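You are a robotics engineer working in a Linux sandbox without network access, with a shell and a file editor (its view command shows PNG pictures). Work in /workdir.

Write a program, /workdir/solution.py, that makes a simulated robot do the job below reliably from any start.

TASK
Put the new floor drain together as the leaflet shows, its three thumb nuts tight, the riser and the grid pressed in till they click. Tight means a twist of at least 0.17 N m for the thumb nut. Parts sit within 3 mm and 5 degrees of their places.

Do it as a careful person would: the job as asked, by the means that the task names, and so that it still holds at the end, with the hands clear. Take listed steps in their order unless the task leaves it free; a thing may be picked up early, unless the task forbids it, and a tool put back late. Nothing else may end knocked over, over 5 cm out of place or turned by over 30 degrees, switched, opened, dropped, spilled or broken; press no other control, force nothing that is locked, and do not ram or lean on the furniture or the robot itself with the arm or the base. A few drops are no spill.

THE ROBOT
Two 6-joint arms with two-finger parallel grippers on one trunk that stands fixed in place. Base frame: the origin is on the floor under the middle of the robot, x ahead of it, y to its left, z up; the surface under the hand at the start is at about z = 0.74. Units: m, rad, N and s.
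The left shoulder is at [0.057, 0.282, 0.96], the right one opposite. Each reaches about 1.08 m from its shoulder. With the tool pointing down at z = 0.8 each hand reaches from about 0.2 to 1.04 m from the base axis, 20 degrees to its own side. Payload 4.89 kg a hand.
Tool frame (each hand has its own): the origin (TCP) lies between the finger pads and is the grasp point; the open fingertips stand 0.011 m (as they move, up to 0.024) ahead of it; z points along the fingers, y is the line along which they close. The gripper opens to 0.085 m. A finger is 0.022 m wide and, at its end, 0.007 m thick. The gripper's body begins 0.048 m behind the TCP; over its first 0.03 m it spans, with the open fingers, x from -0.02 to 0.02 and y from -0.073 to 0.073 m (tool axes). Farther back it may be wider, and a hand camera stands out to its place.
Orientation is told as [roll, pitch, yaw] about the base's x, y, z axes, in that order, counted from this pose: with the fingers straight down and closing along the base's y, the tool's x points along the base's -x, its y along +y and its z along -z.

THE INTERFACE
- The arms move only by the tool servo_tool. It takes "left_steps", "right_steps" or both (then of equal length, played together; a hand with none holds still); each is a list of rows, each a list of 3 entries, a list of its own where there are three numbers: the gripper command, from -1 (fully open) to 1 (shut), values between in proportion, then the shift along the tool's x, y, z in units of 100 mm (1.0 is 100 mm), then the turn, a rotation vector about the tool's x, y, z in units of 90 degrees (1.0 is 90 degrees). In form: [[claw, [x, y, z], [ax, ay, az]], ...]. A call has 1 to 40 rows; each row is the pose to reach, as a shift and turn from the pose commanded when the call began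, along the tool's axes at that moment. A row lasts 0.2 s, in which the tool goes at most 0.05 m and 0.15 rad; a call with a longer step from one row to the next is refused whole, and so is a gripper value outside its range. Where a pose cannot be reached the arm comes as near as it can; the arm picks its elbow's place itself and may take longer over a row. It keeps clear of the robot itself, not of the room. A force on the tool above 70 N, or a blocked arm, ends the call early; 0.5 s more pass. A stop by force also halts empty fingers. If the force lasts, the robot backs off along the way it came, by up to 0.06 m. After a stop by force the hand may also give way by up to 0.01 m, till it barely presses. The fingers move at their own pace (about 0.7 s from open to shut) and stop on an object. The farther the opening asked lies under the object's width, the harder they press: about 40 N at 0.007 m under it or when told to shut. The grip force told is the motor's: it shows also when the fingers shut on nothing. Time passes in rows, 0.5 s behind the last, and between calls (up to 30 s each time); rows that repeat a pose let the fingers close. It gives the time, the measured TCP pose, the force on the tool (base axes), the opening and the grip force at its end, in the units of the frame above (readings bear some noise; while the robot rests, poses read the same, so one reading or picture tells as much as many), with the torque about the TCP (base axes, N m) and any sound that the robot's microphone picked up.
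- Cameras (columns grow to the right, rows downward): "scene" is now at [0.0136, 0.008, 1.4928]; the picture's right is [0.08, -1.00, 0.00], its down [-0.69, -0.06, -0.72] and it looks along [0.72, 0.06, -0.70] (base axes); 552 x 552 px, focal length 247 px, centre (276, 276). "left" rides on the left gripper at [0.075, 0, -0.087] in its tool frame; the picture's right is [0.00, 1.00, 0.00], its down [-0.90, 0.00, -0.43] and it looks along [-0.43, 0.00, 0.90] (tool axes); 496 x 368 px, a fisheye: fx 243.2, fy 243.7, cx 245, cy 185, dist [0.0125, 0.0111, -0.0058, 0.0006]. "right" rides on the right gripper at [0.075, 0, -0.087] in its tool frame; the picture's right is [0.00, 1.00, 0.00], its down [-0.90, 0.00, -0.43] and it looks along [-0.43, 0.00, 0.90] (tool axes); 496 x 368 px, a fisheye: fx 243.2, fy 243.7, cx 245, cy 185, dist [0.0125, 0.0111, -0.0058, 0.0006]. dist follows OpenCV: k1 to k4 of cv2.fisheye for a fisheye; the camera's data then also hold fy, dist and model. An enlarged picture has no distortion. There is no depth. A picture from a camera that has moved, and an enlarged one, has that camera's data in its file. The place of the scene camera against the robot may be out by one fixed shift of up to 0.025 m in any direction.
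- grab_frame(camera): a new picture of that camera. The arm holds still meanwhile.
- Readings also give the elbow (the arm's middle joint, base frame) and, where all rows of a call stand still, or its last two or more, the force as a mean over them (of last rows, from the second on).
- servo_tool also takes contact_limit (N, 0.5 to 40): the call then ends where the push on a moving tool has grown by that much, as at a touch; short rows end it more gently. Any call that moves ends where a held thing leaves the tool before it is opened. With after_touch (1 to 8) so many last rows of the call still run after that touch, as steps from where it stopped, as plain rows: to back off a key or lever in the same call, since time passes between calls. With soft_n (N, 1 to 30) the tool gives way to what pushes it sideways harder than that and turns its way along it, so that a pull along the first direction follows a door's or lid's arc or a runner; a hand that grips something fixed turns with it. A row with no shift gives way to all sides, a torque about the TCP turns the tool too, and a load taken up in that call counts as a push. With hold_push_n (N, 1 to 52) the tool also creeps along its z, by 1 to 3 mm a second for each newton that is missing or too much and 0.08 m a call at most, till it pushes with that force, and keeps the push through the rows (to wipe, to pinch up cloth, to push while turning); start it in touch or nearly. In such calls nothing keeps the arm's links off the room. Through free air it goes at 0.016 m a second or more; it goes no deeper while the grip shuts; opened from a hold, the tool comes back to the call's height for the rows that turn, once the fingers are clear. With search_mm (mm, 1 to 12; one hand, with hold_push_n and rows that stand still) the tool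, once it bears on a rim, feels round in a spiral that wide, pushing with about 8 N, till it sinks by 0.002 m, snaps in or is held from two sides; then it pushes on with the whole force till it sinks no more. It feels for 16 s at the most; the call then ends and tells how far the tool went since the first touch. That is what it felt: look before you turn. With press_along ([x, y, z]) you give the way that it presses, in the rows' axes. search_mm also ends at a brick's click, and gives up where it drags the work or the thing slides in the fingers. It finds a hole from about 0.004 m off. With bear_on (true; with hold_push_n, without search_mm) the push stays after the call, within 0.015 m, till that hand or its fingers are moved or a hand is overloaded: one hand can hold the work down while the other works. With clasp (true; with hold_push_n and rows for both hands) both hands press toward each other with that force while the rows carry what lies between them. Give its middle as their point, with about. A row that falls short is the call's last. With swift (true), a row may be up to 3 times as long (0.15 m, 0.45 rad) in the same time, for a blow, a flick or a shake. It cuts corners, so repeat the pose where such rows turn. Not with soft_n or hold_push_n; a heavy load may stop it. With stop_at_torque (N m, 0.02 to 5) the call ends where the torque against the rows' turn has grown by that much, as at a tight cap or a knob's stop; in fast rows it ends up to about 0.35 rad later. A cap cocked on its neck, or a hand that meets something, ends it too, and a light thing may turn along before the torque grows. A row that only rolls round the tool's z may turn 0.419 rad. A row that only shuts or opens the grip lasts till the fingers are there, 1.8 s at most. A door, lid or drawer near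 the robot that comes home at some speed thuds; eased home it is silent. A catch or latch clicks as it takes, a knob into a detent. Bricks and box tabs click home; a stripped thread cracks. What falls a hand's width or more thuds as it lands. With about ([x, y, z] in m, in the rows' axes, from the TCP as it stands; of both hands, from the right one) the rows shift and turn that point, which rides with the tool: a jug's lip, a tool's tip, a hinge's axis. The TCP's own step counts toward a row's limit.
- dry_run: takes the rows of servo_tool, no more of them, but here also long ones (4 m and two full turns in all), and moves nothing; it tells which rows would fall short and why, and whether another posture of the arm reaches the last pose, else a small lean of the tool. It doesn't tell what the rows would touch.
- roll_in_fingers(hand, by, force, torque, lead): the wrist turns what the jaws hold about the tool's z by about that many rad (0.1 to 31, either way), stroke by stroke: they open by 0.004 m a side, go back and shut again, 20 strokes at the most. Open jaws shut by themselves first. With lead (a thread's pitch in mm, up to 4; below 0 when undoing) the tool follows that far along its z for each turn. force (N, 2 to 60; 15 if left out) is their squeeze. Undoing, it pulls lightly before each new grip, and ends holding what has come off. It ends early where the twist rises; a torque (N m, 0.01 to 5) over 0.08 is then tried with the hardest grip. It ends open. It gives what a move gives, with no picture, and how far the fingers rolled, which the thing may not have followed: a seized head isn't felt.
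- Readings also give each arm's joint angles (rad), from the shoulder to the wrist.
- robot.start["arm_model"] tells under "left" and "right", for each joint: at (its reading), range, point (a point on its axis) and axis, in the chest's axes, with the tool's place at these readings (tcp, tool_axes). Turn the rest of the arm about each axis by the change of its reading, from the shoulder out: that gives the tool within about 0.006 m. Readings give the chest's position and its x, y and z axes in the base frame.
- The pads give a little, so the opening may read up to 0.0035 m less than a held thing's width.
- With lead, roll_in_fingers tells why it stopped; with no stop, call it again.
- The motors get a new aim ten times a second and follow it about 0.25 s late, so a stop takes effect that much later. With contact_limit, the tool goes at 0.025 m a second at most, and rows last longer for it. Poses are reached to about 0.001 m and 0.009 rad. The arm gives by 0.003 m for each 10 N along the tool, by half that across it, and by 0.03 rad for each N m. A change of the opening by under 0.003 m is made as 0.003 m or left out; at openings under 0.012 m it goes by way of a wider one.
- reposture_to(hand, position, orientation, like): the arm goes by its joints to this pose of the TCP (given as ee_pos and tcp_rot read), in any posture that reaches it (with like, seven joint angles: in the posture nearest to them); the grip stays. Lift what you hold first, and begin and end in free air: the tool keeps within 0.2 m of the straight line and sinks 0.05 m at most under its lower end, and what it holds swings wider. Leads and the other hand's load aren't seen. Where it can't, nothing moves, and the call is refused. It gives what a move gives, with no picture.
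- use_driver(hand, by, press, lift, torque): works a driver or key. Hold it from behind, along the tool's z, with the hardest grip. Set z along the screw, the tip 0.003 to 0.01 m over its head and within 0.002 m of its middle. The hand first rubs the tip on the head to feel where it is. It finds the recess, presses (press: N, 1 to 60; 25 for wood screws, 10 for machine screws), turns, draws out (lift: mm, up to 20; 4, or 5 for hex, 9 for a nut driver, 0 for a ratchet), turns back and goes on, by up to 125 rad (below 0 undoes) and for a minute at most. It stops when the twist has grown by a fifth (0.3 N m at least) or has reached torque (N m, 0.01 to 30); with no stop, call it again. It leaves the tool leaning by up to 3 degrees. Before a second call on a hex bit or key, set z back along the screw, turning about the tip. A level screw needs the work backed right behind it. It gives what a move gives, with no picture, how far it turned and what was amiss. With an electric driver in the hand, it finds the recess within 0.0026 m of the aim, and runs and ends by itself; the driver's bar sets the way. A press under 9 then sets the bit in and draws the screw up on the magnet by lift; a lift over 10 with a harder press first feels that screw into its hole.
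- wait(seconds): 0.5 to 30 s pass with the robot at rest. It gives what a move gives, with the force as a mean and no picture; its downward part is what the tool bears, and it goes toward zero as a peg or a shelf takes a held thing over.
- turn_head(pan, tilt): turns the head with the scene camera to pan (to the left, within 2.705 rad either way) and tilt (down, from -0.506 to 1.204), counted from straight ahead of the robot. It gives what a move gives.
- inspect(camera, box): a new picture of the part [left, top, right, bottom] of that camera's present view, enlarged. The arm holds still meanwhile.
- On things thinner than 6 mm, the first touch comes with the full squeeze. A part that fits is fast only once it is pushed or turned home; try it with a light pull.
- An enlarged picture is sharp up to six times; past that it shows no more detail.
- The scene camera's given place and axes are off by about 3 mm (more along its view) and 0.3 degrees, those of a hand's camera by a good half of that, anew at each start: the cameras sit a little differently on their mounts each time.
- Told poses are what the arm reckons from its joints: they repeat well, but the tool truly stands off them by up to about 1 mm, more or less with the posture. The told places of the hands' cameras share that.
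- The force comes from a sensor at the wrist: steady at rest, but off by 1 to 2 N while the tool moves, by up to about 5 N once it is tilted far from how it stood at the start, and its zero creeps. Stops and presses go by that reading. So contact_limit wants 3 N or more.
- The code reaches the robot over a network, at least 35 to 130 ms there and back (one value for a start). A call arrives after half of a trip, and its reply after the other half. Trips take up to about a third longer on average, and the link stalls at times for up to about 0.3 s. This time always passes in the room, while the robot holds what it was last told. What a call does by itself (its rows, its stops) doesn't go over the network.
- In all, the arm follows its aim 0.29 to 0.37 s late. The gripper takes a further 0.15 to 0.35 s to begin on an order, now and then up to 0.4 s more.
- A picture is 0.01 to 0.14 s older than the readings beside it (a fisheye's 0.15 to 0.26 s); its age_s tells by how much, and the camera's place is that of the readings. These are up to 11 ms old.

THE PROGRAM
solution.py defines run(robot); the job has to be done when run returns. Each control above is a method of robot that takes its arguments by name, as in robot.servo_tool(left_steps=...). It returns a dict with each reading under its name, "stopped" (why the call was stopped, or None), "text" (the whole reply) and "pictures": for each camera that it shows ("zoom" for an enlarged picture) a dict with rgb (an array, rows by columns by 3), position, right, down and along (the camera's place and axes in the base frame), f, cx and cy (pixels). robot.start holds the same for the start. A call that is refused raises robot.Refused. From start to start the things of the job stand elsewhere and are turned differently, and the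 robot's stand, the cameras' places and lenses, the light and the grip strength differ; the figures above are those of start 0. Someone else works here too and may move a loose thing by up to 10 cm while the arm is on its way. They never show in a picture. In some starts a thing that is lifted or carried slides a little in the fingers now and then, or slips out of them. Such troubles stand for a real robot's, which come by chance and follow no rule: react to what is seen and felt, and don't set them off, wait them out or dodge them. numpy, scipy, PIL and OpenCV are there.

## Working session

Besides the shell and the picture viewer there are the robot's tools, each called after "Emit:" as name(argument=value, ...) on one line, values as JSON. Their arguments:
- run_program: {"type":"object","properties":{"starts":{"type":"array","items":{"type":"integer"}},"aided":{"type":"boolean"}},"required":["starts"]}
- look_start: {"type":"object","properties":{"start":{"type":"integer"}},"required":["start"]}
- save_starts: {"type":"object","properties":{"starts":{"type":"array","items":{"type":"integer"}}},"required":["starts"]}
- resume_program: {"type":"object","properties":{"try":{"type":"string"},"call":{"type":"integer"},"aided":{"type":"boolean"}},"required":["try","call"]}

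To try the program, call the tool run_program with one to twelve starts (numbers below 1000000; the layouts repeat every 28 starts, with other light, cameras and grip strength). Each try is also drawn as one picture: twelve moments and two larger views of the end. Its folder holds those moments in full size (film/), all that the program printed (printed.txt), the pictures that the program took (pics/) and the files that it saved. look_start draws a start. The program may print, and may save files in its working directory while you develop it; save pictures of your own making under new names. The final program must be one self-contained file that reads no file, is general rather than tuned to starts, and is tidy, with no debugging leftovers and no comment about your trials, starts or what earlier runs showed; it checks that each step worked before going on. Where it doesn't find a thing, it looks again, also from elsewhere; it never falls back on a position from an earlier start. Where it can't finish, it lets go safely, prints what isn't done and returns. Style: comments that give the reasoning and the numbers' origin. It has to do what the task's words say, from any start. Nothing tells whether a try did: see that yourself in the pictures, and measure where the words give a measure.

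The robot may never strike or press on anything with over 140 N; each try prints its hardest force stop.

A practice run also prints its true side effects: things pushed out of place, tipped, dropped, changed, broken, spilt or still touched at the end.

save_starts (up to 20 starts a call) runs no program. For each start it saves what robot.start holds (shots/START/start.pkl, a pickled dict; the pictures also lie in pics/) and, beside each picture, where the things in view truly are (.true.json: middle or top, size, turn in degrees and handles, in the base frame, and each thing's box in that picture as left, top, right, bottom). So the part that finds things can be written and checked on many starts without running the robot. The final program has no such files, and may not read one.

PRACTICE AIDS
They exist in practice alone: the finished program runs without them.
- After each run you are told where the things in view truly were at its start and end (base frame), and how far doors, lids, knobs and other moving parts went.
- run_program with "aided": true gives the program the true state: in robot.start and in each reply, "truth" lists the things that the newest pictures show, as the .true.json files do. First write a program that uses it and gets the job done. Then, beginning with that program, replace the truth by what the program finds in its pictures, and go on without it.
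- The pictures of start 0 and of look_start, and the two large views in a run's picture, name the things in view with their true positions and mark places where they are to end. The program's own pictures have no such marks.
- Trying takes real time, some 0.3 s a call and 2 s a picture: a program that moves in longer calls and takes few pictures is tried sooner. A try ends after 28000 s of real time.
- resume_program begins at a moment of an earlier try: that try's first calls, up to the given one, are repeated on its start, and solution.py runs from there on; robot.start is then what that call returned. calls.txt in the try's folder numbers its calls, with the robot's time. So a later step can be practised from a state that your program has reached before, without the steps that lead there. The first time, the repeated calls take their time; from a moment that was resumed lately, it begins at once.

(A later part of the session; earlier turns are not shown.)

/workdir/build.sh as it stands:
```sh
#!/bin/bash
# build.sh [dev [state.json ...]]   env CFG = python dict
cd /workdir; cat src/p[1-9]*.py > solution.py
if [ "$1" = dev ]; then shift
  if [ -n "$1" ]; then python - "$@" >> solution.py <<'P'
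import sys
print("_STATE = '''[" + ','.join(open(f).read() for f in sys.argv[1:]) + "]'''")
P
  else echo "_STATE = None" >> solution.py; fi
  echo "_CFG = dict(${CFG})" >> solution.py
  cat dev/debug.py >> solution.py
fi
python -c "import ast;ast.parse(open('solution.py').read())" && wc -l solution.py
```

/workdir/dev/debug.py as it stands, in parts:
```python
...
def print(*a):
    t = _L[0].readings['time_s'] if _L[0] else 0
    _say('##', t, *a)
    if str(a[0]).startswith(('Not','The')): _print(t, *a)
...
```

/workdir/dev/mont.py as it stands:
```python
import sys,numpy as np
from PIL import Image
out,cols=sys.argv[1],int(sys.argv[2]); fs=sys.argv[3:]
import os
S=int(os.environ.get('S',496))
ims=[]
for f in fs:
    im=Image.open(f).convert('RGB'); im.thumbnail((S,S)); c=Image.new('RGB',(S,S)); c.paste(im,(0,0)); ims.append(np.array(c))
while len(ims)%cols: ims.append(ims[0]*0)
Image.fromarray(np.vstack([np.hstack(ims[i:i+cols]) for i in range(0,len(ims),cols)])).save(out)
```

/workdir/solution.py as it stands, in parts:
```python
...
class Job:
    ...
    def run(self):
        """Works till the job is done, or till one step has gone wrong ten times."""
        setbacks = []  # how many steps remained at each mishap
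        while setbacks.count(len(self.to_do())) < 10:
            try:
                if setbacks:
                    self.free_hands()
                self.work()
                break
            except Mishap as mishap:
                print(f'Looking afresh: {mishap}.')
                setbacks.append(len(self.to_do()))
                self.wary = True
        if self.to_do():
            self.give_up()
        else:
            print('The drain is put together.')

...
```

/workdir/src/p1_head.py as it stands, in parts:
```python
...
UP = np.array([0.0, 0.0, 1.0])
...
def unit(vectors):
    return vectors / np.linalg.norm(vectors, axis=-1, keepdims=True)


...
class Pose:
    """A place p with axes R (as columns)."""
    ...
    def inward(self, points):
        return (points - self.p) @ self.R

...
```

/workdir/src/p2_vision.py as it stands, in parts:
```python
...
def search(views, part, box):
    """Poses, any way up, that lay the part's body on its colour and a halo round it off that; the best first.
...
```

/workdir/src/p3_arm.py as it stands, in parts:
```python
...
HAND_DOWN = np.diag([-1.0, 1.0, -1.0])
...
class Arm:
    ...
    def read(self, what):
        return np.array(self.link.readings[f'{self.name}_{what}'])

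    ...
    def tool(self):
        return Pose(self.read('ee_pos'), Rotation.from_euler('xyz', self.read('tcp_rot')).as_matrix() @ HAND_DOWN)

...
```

Emit:
run_program(starts=[14,15,16,17,18,19])

```text
start 14: the program ran to its end; ended at 799 s after 400 calls; force stops 0; side effects: none; picture: runs/036_start14/film.png
truly, at the start (base frame, m): drain pot middle [0.818, -0.11, 0.777], turned 10.0 degrees; trap cup middle [0.967, -0.136, 0.762], turned -12.0 degrees; flange seal middle [0.91, -0.298, 0.754], turned -92.0 degrees; clamp ring middle [0.843, 0.224, 0.756], turned -109.0 degrees; hair sieve middle [0.974, 0.013, 0.754], turned -4.0 degrees; thumb nut middle [0.675, 0.057, 0.748], turned -53.0 degrees; thumb nut middle [0.66, -0.182, 0.748], turned 134.0 degrees; thumb nut middle [0.687, 0.154, 0.748], turned -145.0 degrees; drain riser middle [0.67, -0.365, 0.782], turned -15.0 degrees; drain grid middle [0.961, -0.495, 0.748], turned 69.0 degrees; seal rest middle [0.91, -0.298, 0.746], turned -92.0 degrees
truly, at the end (base frame, m): drain pot middle [0.789, -0.088, 0.777], turned 4.0 degrees; trap cup middle [0.79, -0.098, 0.766], turned 21.0 degrees; flange seal middle [0.79, -0.099, 0.798], turned -109.0 degrees; clamp ring middle [0.789, -0.099, 0.805], turned -117.0 degrees; hair sieve middle [0.789, -0.098, 0.82], turned -20.0 degrees; thumb nut middle [0.843, -0.063, 0.817], turned 67.0 degrees; thumb nut middle [0.732, -0.071, 0.817], turned 166.0 degrees; thumb nut middle [0.794, -0.163, 0.817], turned -33.0 degrees; drain riser middle [0.79, -0.099, 0.8], turned 58.0 degrees; drain grid middle [0.79, -0.099, 0.846], turned 94.0 degrees; ring rest middle [0.844, 0.224, 0.746], turned -109.0 degrees
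A thumb nut is tight, at 0.29 N m.
A thumb nut is tight, at 0.27 N m.
A thumb nut is tight, at 0.26 N m.
The riser has clicked in.
The grid has clicked in.
The drain is put together.

start 15: the program ran to its end; ended at 733 s after 352 calls; force stops 0; side effects: none; picture: runs/036_start15/film.png
truly, at the start (base frame, m): drain pot middle [0.675, -0.074, 0.777], turned -1.0 degrees; trap cup middle [0.627, 0.34, 0.762], turned -82.0 degrees; flange seal middle [0.755, -0.246, 0.754], turned -87.0 degrees; clamp ring middle [0.751, 0.291, 0.756], turned -88.0 degrees; hair sieve middle [0.961, 0.189, 0.754], turned 177.0 degrees; thumb nut middle [0.89, 0.089, 0.748], turned 124.0 degrees; thumb nut middle [0.705, 0.135, 0.748], turned 146.0 degrees; thumb nut middle [0.769, 0.146, 0.748], turned 121.0 degrees; drain riser middle [0.844, -0.03, 0.782], turned -148.0 degrees; drain grid middle [0.718, -0.48, 0.748], turned 52.0 degrees; seal rest middle [0.755, -0.246, 0.746], turned -87.0 degrees; ring rest middle [0.751, 0.291, 0.746], turned -88.0 degrees
truly, at the end (base frame, m): drain pot middle [0.673, -0.084, 0.777], turned -8.0 degrees; trap cup middle [0.672, -0.094, 0.766], turned -121.0 degrees; flange seal middle [0.672, -0.095, 0.798], turned -54.0 degrees; clamp ring middle [0.672, -0.095, 0.805], turned -129.0 degrees; hair sieve middle [0.672, -0.095, 0.82], turned 162.0 degrees; thumb nut middle [0.662, -0.158, 0.817], turned -99.0 degrees; thumb nut middle [0.731, -0.071, 0.817], turned -98.0 degrees; thumb nut middle [0.621, -0.055, 0.817], turned -160.0 degrees; drain riser middle [0.671, -0.095, 0.8], turned -125.0 degrees; drain grid middle [0.671, -0.095, 0.846], turned 82.0 degrees; ring rest middle [0.751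, 0.291, 0.746], turned -88.0 degrees; seal rest middle [0.755, -0.247, 0.746], turned -87.0 degrees
A thumb nut is tight, at 0.28 N m.
A thumb nut is tight, at 0.28 N m.
A thumb nut is tight, at 0.26 N m.
The riser has clicked in.
The grid has clicked in.
The drain is put together.

start 16: the program ran to its end; ended at 779 s after 381 calls; force stops 0; side effects: none; picture: runs/036_start16/film.png
truly, at the start (base frame, m): drain pot middle [0.769, 0.04, 0.777], turned -90.0 degrees; trap cup middle [0.64, 0.198, 0.762], turned 123.0 degrees; flange seal middle [0.901, -0.191, 0.754], turned -80.0 degrees; clamp ring middle [0.727, 0.344, 0.756], turned -83.0 degrees; hair sieve middle [0.946, 0.014, 0.754], turned 89.0 degrees; thumb nut middle [0.634, 0.087, 0.748], turned 167.0 degrees; thumb nut middle [0.8, 0.172, 0.748], turned -35.0 degrees; thumb nut middle [0.919, -0.082, 0.748], turned 55.0 degrees; drain riser middle [0.712, -0.266, 0.782], turned -4.0 degrees; drain grid middle [0.852, -0.384, 0.748], turned 156.0 degrees; ring rest middle [0.727, 0.344, 0.746], turned -83.0 degrees
truly, at the end (base frame, m): drain pot middle [0.767, 0.036, 0.777], turned -94.0 degrees; trap cup middle [0.756, 0.037, 0.766], turned 138.0 degrees; flange seal middle [0.756, 0.036, 0.798], turned -94.0 degrees; clamp ring middle [0.755, 0.037, 0.805], turned -94.0 degrees; hair sieve middle [0.756, 0.037, 0.82], turned 115.0 degrees; thumb nut middle [0.692, 0.041, 0.817], turned -48.0 degrees; thumb nut middle [0.791, 0.09, 0.817], turned 104.0 degrees; thumb nut middle [0.784, -0.02, 0.817], turned 157.0 degrees; drain riser middle [0.755, 0.037, 0.8], turned -31.0 degrees; drain grid middle [0.755, 0.037, 0.846], turned 176.0 degrees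; ring rest middle [0.727, 0.344, 0.746], turned -83.0 degrees
Looking afresh: the clamp ring slipped out of the fingers.
A thumb nut is tight, at 0.28 N m.
A thumb nut is tight, at 0.26 N m.
A thumb nut is tight, at 0.28 N m.
The riser has clicked in.
The grid has clicked in.
The drain is put together.

start 17: the program ran to its end; ended at 846 s after 408 calls; force stops 0; side effects: none; picture: runs/036_start17/film.png
truly, at the start (base frame, m): drain pot middle [0.796, 0.082, 0.777], turned -90.0 degrees; trap cup middle [0.741, 0.236, 0.762], turned -98.0 degrees; flange seal middle [0.931, -0.126, 0.754], turned -116.0 degrees; clamp ring middle [0.781, 0.407, 0.756], turned -57.0 degrees; hair sieve middle [1.028, 0.273, 0.754], turned -155.0 degrees; thumb nut middle [0.879, 0.199, 0.748], turned -170.0 degrees; thumb nut middle [0.813, -0.043, 0.748], turned 89.0 degrees; thumb nut middle [0.722, -0.057, 0.748], turned -114.0 degrees; drain riser middle [0.732, -0.407, 0.782], turned -51.0 degrees; drain grid middle [0.952, -0.315, 0.748], turned -42.0 degrees; ring rest middle [0.781, 0.407, 0.746], turned -57.0 degrees; seal rest middle [0.931, -0.126, 0.746], turned -116.0 degrees
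truly, at the end (base frame, m): drain pot middle [0.814, 0.063, 0.777], turned -161.0 degrees; trap cup middle [0.81, 0.074, 0.766], turned -168.0 degrees; clamp ring middle [0.811, 0.074, 0.805], turned -161.0 degrees; hair sieve middle [0.811, 0.073, 0.82], turned -166.0 degrees; thumb nut middle [0.79, 0.134, 0.817], turned -14.0 degrees; thumb nut middle [0.768, 0.026, 0.817], turned 144.0 degrees; thumb nut middle [0.873, 0.061, 0.817], turned 18.0 degrees; drain riser middle [0.811, 0.074, 0.8], turned -33.0 degrees; drain grid middle [0.811, 0.074, 0.846], turned 19.0 degrees; ring rest middle [0.781, 0.407, 0.746], turned -57.0 degrees
A thumb nut is tight, at 0.27 N m.
A thumb nut is tight, at 0.30 N m.
A thumb nut is tight, at 0.30 N m.
The riser has clicked in.
Looking afresh: the fingers missed the grid.
The grid has clicked in.
The drain is put together.

start 18: the program ran to its end; ended at 542 s after 388 calls; force stops 0; side effects: none; picture: runs/036_start18/film.png
truly, at the start (base frame, m): drain pot middle [0.819, 0.063, 0.777], turned -86.0 degrees; trap cup middle [0.632, 0.267, 0.762], turned 82.0 degrees; flange seal middle [0.827, -0.117, 0.754], turned -90.0 degrees; clamp ring middle [0.74, 0.423, 0.756], turned -72.0 degrees; hair sieve middle [0.839, 0.253, 0.754], turned -153.0 degrees; thumb nut middle [0.666, -0.076, 0.748], turned -34.0 degrees; thumb nut middle [0.736, 0.292, 0.748], turned 137.0 degrees; thumb nut middle [0.682, 0.014, 0.748], turned -165.0 degrees; drain riser middle [0.665, -0.165, 0.782], turned -90.0 degrees; drain grid middle [0.795, -0.266, 0.748], turned -160.0 degrees; ring rest middle [0.74, 0.423, 0.746], turned -72.0 degrees; seal rest middle [0.827, -0.117, 0.746], turned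 -90.0 degrees
truly, at the end (base frame, m): drain pot middle [0.819, 0.063, 0.777], turned -86.0 degrees; trap cup middle [0.808, 0.061, 0.766], turned 85.0 degrees; flange seal middle [0.808, 0.061, 0.798], turned -95.0 degrees; clamp ring middle [0.666, 0.186, 0.744], turned -90.0 degrees; hair sieve middle [0.839, 0.253, 0.754], turned -153.0 degrees; thumb nut middle [0.666, -0.076, 0.748], turned -34.0 degrees; thumb nut middle [0.736, 0.292, 0.748], turned 137.0 degrees; thumb nut middle [0.682, 0.014, 0.748], turned -165.0 degrees; drain riser middle [0.665, -0.165, 0.782], turned -90.0 degrees; drain grid middle [0.795, -0.266, 0.748], turned -160.0 degrees; ring rest middle [0.741, 0.423, 0.746], turned -72.0 degrees
Looking afresh: the pot is not where it was.
Looking afresh: the pot is not where it was.
Looking afresh: the pot is not where it was.
Looking afresh: the pot is not where it was.
Looking afresh: the pot is not where it was.
Looking afresh: the pot is not where it was.
Looking afresh: the pot is not where it was.
Looking afresh: the pot is not where it was.
Looking afresh: the pot is not where it was.
Looking afresh: the pot is not where it was.
Not done: fit the clamp ring, start a thumb nut, start a thumb nut, start a thumb nut, tighten a thumb nut, tighten a thumb nut, tighten a thumb nut, fit the riser, press the riser in, fit the sieve, press the grid in.

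start 19: the program ran to its end; ended at 848 s after 406 calls; force stops 0; side effects: none; picture: runs/036_start19/film.png
truly, at the start (base frame, m): drain pot middle [0.775, -0.015, 0.777], turned -87.0 degrees; trap cup middle [0.696, 0.142, 0.762], turned 133.0 degrees; flange seal middle [0.819, -0.192, 0.754], turned -89.0 degrees; clamp ring middle [0.79, 0.313, 0.756], turned -56.0 degrees; hair sieve middle [0.823, 0.138, 0.754], turned 175.0 degrees; thumb nut middle [0.971, 0.055, 0.748], turned 75.0 degrees; thumb nut middle [0.641, 0.02, 0.748], turned 105.0 degrees; thumb nut middle [0.613, 0.095, 0.748], turned 92.0 degrees; drain riser middle [0.668, -0.229, 0.782], turned -55.0 degrees; drain grid middle [0.802, -0.414, 0.748], turned 78.0 degrees
truly, at the end (base frame, m): drain pot middle [0.776, -0.016, 0.777], turned -93.0 degrees; trap cup middle [0.765, -0.016, 0.766], turned 138.0 degrees; clamp ring middle [0.765, -0.015, 0.805], turned -94.0 degrees; hair sieve middle [0.765, -0.016, 0.82], turned 172.0 degrees; thumb nut middle [0.794, -0.073, 0.817], turned -155.0 degrees; thumb nut middle [0.701, -0.012, 0.817], turned -123.0 degrees; thumb nut middle [0.8, 0.038, 0.817], turned 177.0 degrees; drain riser middle [0.765, -0.016, 0.8], turned -77.0 degrees; drain grid middle [0.765, -0.016, 0.846], turned 90.0 degrees; ring rest middle [0.789, 0.313, 0.746], turned -56.0 degrees; seal rest middle [0.819, -0.191, 0.746], turned -89.0 degrees
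Looking afresh: the fingers missed the thumb nut.
Looking afresh: the thumb nut is not where it was last seen.
A thumb nut is tight, at 0.27 N m.
A thumb nut is tight, at 0.28 N m.
A thumb nut is tight, at 0.28 N m.
The riser has clicked in.
The grid has clicked in.
The drain is put together.
```

```bash
cd /workdir; ls runs/036_start18/pics | grep png | sed -n '14,50p' | tr '\n' ' '; cat dev/pics.py | head -40
```

```text
031_zoom.png 034_zoom.png 036_zoom.png 039_zoom.png 051_zoom.png 052_zoom.png 061_zoom.png 065_zoom.png 067_zoom.png 070_zoom.png 074_zoom.png 083_zoom.png 084_zoom.png 094_zoom.png 098_zoom.png 100_zoom.png 103_zoom.png 105_zoom.png 114_zoom.png 115_zoom.png 116_left.png 117_zoom.png 118_left.png 132_left.png 134_left.png 135_right.png 137_right.png 141_zoom.png 152_zoom.png 153_zoom.png 154_left.png 155_zoom.png 156_left.png 169_left.png 171_left.png 172_right.png 175_right.png # helpers: rebuild Views from a run's pictures
import sys, glob, pickle, time, os, json, re
exec(''.join(open(f).read() for f in sorted(glob.glob('/workdir/src/p[1-9]*.py'))))
np.set_printoptions(precision=2, suppress=True, linewidth=200)
def pic(f):
    d=json.load(open(f[:-4]+'.json')); d['rgb']=cv2.imread(f)[...,::-1].copy(); return d
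def run_views(run):
    """yields (call number, who, hand, picture, tool, opening, following log lines)"""
    files=[f for f in sorted(glob.glob(run+'/pics/*.png')) if '/000_' not in f]
    L=open(run+'/log.txt').read().split('\n'); tool={}; k=0
    st=json.load(open(sorted(glob.glob(run+'/state_*.json'))[0]))
    for i,l in enumerate(L):
        m=re.match(r'\d+ t=\S+ ([lr]) .*p=(\[.*?\]) r=(\[.*?\]).* w=(\S+)',l)
        if m: tool[m[1]]=(Pose(eval(m[2]),Rotation.from_euler('xyz',eval(m[3])).as_matrix()@HAND_DOWN),float(m[4]))
        m=re.match(r'(\d+) (inspect|grab_frame) (\w+) (.*)',l)
        if m:
            a=st['arms'][m[3]=='right']; f=files[k]; k+=1
            yield int(m[1]),m[4],(lambda screens=(),f=f,a=a,t=tool[m[3][0]]: View(pic(f),np.array(a['white']['A']),np.array(a['offset']['A']),*t,screens)),L[i+1:i+4]
```

View /workdir/runs/036_start18/film.png

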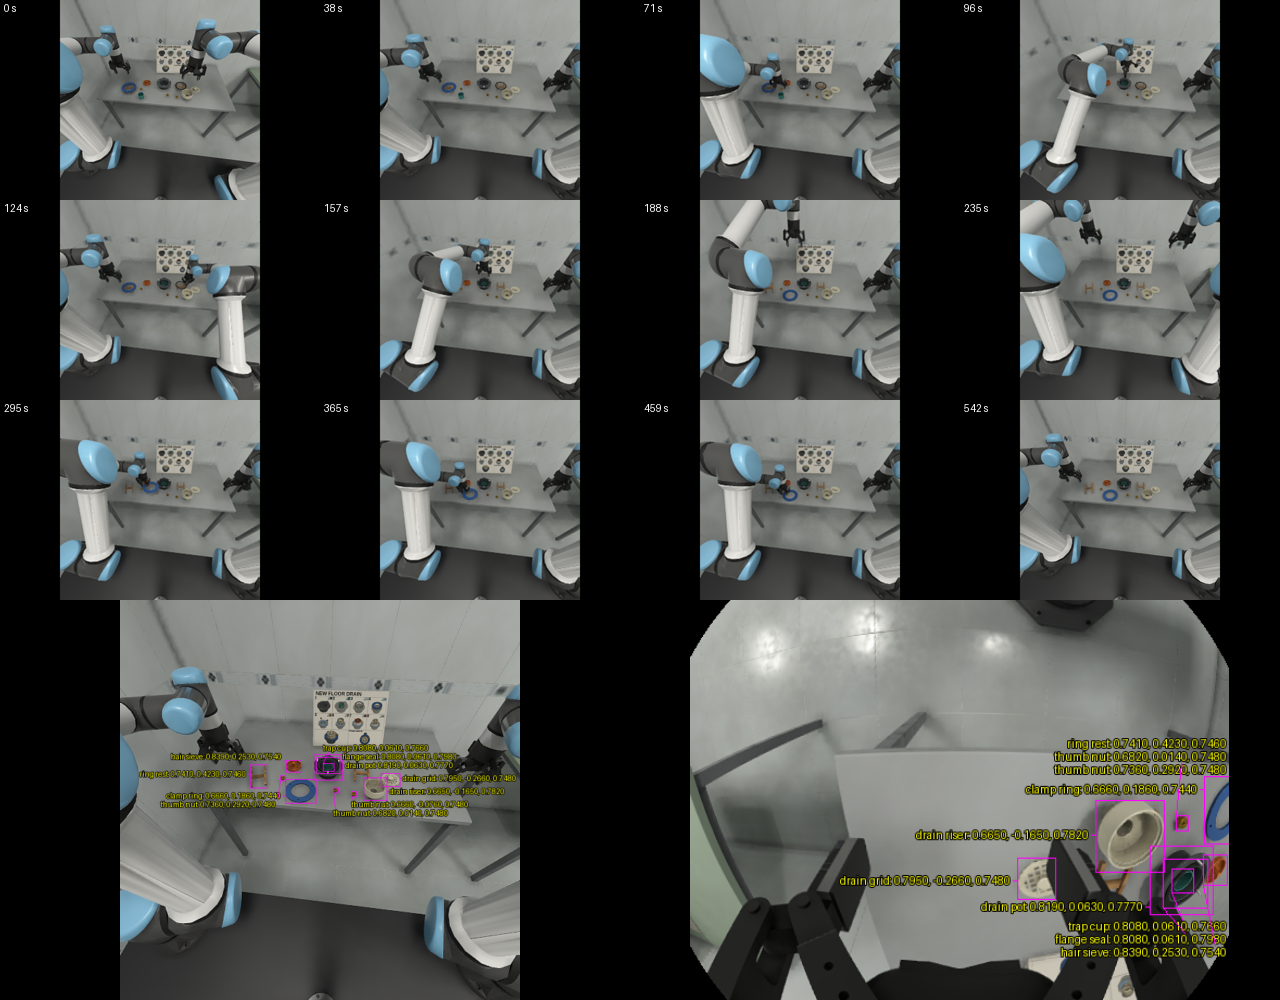

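```bash
cd /workdir; p=runs/036_start18/pics; S=400 python dev/mont.py /tmp/m.jpg 3 $p/114_zoom.png $p/115_zoom.png $p/116_left.png $p/117_zoom.png $p/153_zoom.png $p/100_zoom.png
```

```text
(no output)
```

View /tmp/m.jpg

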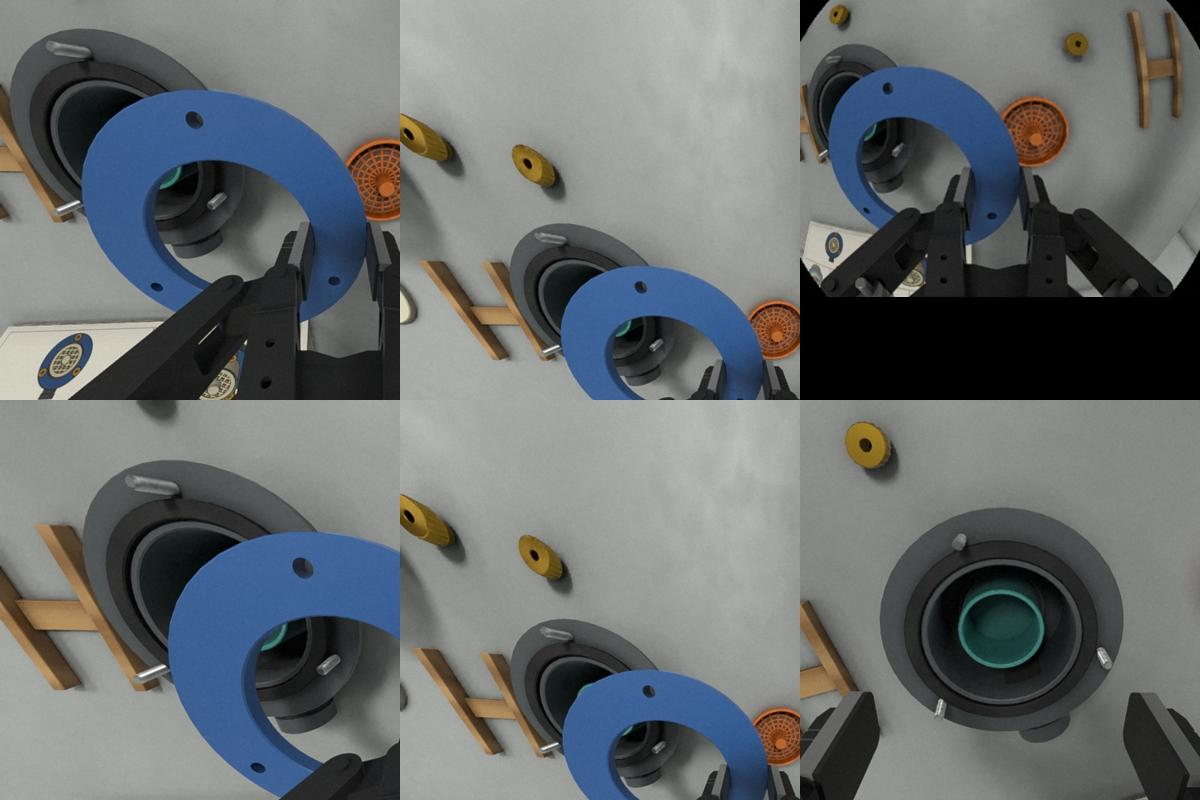

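```bash
cd /workdir; cp solution.py /workdir/dev/solution_036.py; CFG="until='clamp ring'" ./build.sh dev; sed -i 's/while setbacks.count(len(self.to_do())) < 10/while setbacks.count(len(self.to_do())) < 1/' solution.py
```

```text
1965 solution.py
```

Emit:
run_program(starts=[18], aided=true)

```text
start 18: the program ran to its end; ended at 196 s after 108 calls; force stops 0; side effects: none; picture: runs/037_start18/film.png
truly, at the start (base frame, m): drain pot middle [0.819, 0.063, 0.777], turned -86.0 degrees; trap cup middle [0.632, 0.267, 0.762], turned 82.0 degrees; flange seal middle [0.827, -0.117, 0.754], turned -90.0 degrees; clamp ring middle [0.74, 0.423, 0.756], turned -72.0 degrees; hair sieve middle [0.839, 0.253, 0.754], turned -153.0 degrees; thumb nut middle [0.666, -0.076, 0.748], turned -34.0 degrees; thumb nut middle [0.736, 0.292, 0.748], turned 137.0 degrees; thumb nut middle [0.682, 0.014, 0.748], turned -165.0 degrees; drain riser middle [0.665, -0.165, 0.782], turned -90.0 degrees; drain grid middle [0.795, -0.266, 0.748], turned -160.0 degrees; ring rest middle [0.74, 0.423, 0.746], turned -72.0 degrees; seal rest middle [0.827, -0.117, 0.746], turned -90.0 degrees
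truly, at the end (base frame, m): drain pot middle [0.819, 0.063, 0.777], turned -86.0 degrees; trap cup middle [0.808, 0.062, 0.766], turned 85.0 degrees; flange seal middle [0.808, 0.062, 0.798], turned -95.0 degrees; clamp ring middle [0.664, 0.186, 0.744], turned -89.0 degrees; hair sieve middle [0.839, 0.253, 0.754], turned -153.0 degrees; thumb nut middle [0.666, -0.076, 0.748], turned -34.0 degrees; thumb nut middle [0.736, 0.292, 0.748], turned 137.0 degrees; thumb nut middle [0.682, 0.014, 0.748], turned -165.0 degrees; drain riser middle [0.665, -0.165, 0.782], turned -90.0 degrees; drain grid middle [0.795, -0.266, 0.748], turned -160.0 degrees; ring rest middle [0.741, 0.423, 0.746], turned -72.0 degrees
196.4 Not done: fit the clamp ring, start a thumb nut, start a thumb nut, start a thumb nut, tighten a thumb nut, tighten a thumb nut, tighten a thumb nut, fit the riser, press the riser in, fit the sieve, press the grid in.
```

```bash
cd /workdir; n=$(grep -n "pick clamp ring" runs/037_start18/log.txt | head -1 | cut -d: -f1); ./lg 037_start18 $n $((n+24)); echo; grep -h -A1 "inspect .* sight<sight_drain<line_up" runs/03[34]*/log.txt | grep " fit " | awk '{print $2,$3,$4}' | sed 's/p=.*//; s/clamp //' | sort -t= -k2 -n | awk 'NR<=25 {printf "%s; ", $0} END {print NR}'
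```

```text
## 162.6 >> 83 pick clamp ring
 plan left 0 slant 0.00 lean 0.00 twist -0.03
84 l travel<pick<bring p=[0.7248,0.4783,0.8696] r=[0,0,0.26] F=[0.2,1.0,-0.2] Mz=0.0 w=0.0853 g=0.1 
 fit clamp ring q=0.89 p=[0.7408,0.4219,0.7515] moved(tool)=[0.5 2.6 0.5] tilt=0.0 err [ 0.8 -1.1 -0.5] tilt 0 yaw -72.0
 pins yaw=17.6 turned=17.6 k=2.51
86 l grasp<pick<bring p=[0.7254,0.4792,0.8062] r=[0,0,0.26] F=[0.4,0.4,0.3] Mz=0.0 w=0.046 g=0.0 
87 l grasp<pick<bring p=[0.7256,0.4802,0.7764] r=[0,0,0.26] F=[-0.1,0.6,0.7] Mz=0.01 w=0.046 g=0.1 {'cl': 5} 
88 l set_fingers<grasp<pick p=[0.7256,0.4803,0.7766] r=[0,0,0.26] F=[0.2,0.6,0.6] Mz=0.01 w=0.0312 g=42.9 
89 l carry<_dropcarry<line_up p=[0.7252,0.4802,0.7881] r=[0,0,0.26] F=[0,0.2,-1.8] Mz=-0.01 w=0.0312 g=42.9 
90 l carry<_dropcarry<line_up p=[0.7367,0.4549,0.7898] r=[0,0,0.24] F=[-0.3,0.7,-1.0] Mz=0.01 w=0.0312 g=42.5 
91 l carry<_dropcarry<line_up p=[0.7358,0.4554,0.8699] r=[-0.01,0,0.24] F=[-0.1,0.4,-1.8] Mz=0.0 w=0.0312 g=43.0 
92 l carry<_dropcarry<line_up p=[0.8362,0.2107,0.8694] r=[0,0,0.02] F=[0,1.4,-0.8] Mz=-0.01 w=0.0312 g=43.1 
 fit clamp ring q=0.82 p=[0.8381,0.1497,0.8449] moved(tool)=[-0.9 -0.7 -0.6] tilt=0.2 err [ 0.2 -0.2 -0.1] tilt 0 yaw -85.0
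 pins yaw=4.2 turned=0.2 k=1.58
 fit pot q=0.42 p=[0.808,0.0598,0.74] moved(tool)=[ 0.5 -1.1 -0.2] tilt=0.0 err [-0. -2.5 0.5] tilt 0 yaw -86.0
 fit pot q=0.42 p=[0.8252,0.0575,0.7404] moved(tool)=[-0.1 -0. -0.7] tilt=0.0 err [17.2 -4.7 0.9] tilt 0 yaw -86.0
## 178.1 Looking afresh: the pot is not where it was.
## 178.1 >> 97 free_hands
## 178.1 >> 97 set_down left

pot q=0.48 ; pot q=0.48 ; pot q=0.49 ; pot q=0.50 ; pot q=0.50 ; pot q=0.50 ; pot q=0.54 ; ring q=0.58; pot q=0.60 ; pot q=0.60 ; pot q=0.60 ; pot q=0.61 ; ring q=0.62; pot q=0.63 ; pot q=0.63 ; ring q=0.63; ring q=0.63; ring q=0.64; ring q=0.65; ring q=0.65; ring q=0.65; ring q=0.66; ring q=0.66; ring q=0.66; ring q=0.67; 178
```

```bash
cd /workdir; cat > dev/vant.py <<'E'
import glob,re
exec(''.join(open(f).read() for f in sorted(glob.glob('/workdir/src/p[1-9]*.py'))))
rows=[]
for f in sorted(glob.glob('/workdir/runs/0[23]*/log.txt')):
    if f.split('/')[3][:3]<'026': continue
    L=open(f).read().split('\n'); tool=None; held=None; first=False
    for i,l in enumerate(L):
        m=re.match(r'\d+ t=\S+ ([lr]) .*p=(\[.*?\]) r=(\[.*?\]).* w=(\S+)',l)
        if m: tool=Pose(eval(m[2]),Rotation.from_euler('xyz',eval(m[3])).as_matrix()@HAND_DOWN); first=True
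        m=re.search(r'>> \d+ pick (.*)',l)
        if m: held=m[1].split()[-1]
        if 'inspect' in l and 'sight_drain<line_up' in l and first:
            first=False
            m=re.match(r'\s+fit (.*) q=(\S+) p=(\[.*?\]) .*err \[(.*?)\]',L[i+1])
            if m:
                p=np.array(eval(m[3]))+(0.056 if m[1]=='pot' else 0.008)*UP
                d=tool.inward(p)-[0.075,0,-0.087]; ang=np.degrees(np.arccos(unit(d)@[-0.43,0,0.9]/0.9974))
                e=np.array(m[4].split(),float)
                rows.append((held,ang,float(m[2]),np.hypot(*e[:2]),np.linalg.norm(d)))
for h in ['cup','seal','ring','nut','riser','sieve','grid']:
    r=np.array([x[1:] for x in rows if x[0]==h])
    for lo,hi in ((0,20),(20,30),(30,37),(37,44),(44,60)):
        s=r[(r[:,0]>=lo)&(r[:,0]<hi)]
        if len(s): print(h,lo,hi,len(s),f'q min {s[:,1].min():.2f} med {np.median(s[:,1]):.2f} err med {np.median(s[:,2]):.1f} max {s[:,2].max():.1f} dist {np.median(s[:,3]):.2f}')
E
python dev/vant.py
```

```text
cup 0 20 7 q min 0.92 med 0.93 err med 0.6 max 2.2 dist 0.19
cup 20 30 32 q min 0.82 med 0.94 err med 0.8 max 1.9 dist 0.24
cup 30 37 2 q min 0.93 med 0.95 err med 1.0 max 1.5 dist 0.22
seal 0 20 3 q min 0.91 med 0.93 err med 1.4 max 1.4 dist 0.21
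seal 20 30 6 q min 0.81 med 0.86 err med 0.8 max 1.5 dist 0.21
seal 30 37 33 q min 0.64 med 0.86 err med 0.7 max 1.7 dist 0.20
seal 37 44 1 q min 0.83 med 0.83 err med 0.9 max 0.9 dist 0.30
ring 0 20 4 q min 0.88 med 0.89 err med 1.1 max 1.8 dist 0.22
ring 20 30 12 q min 0.59 med 0.90 err med 0.7 max 1.7 dist 0.22
ring 30 37 10 q min 0.73 med 0.81 err med 0.7 max 1.3 dist 0.19
ring 37 44 36 q min 0.42 med 0.64 err med 0.9 max 2.5 dist 0.22
ring 44 60 2 q min 0.50 med 0.54 err med 2.0 max 2.4 dist 0.25
nut 0 20 2 q min 0.84 med 0.84 err med 0.8 max 1.2 dist 0.22
nut 20 30 88 q min 0.66 med 0.88 err med 0.9 max 2.2 dist 0.20
nut 30 37 29 q min 0.71 med 0.83 err med 0.8 max 2.8 dist 0.17
nut 37 44 1 q min 0.81 med 0.81 err med 0.4 max 0.4 dist 0.20
riser 0 20 4 q min 0.79 med 0.89 err med 0.3 max 1.2 dist 0.26
riser 20 30 26 q min 0.73 med 0.95 err med 0.8 max 1.6 dist 0.26
riser 30 37 3 q min 0.85 med 0.87 err med 0.8 max 1.3 dist 0.28
riser 37 44 1 q min 0.93 med 0.93 err med 0.9 max 0.9 dist 0.32
riser 44 60 3 q min 0.89 med 0.91 err med 1.0 max 1.5 dist 0.31
sieve 0 20 7 q min 0.58 med 0.65 err med 0.7 max 1.2 dist 0.18
sieve 20 30 6 q min 0.62 med 0.67 err med 1.0 max 1.3 dist 0.22
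sieve 30 37 19 q min 0.58 med 0.67 err med 0.7 max 1.7 dist 0.23
grid 0 20 8 q min 0.51 med 0.62 err med 0.8 max 1.1 dist 0.18
grid 20 30 4 q min 0.58 med 0.62 err med 0.8 max 1.3 dist 0.21
grid 30 37 21 q min 0.62 med 0.70 err med 0.9 max 1.8 dist 0.23/workdir/dev/vant.py:17: RuntimeWarning: invalid value encountered in arccos
  d=tool.inward(p)-[0.075,0,-0.087]; ang=np.degrees(np.arccos(unit(d)@[-0.43,0,0.9]/0.9974))
```

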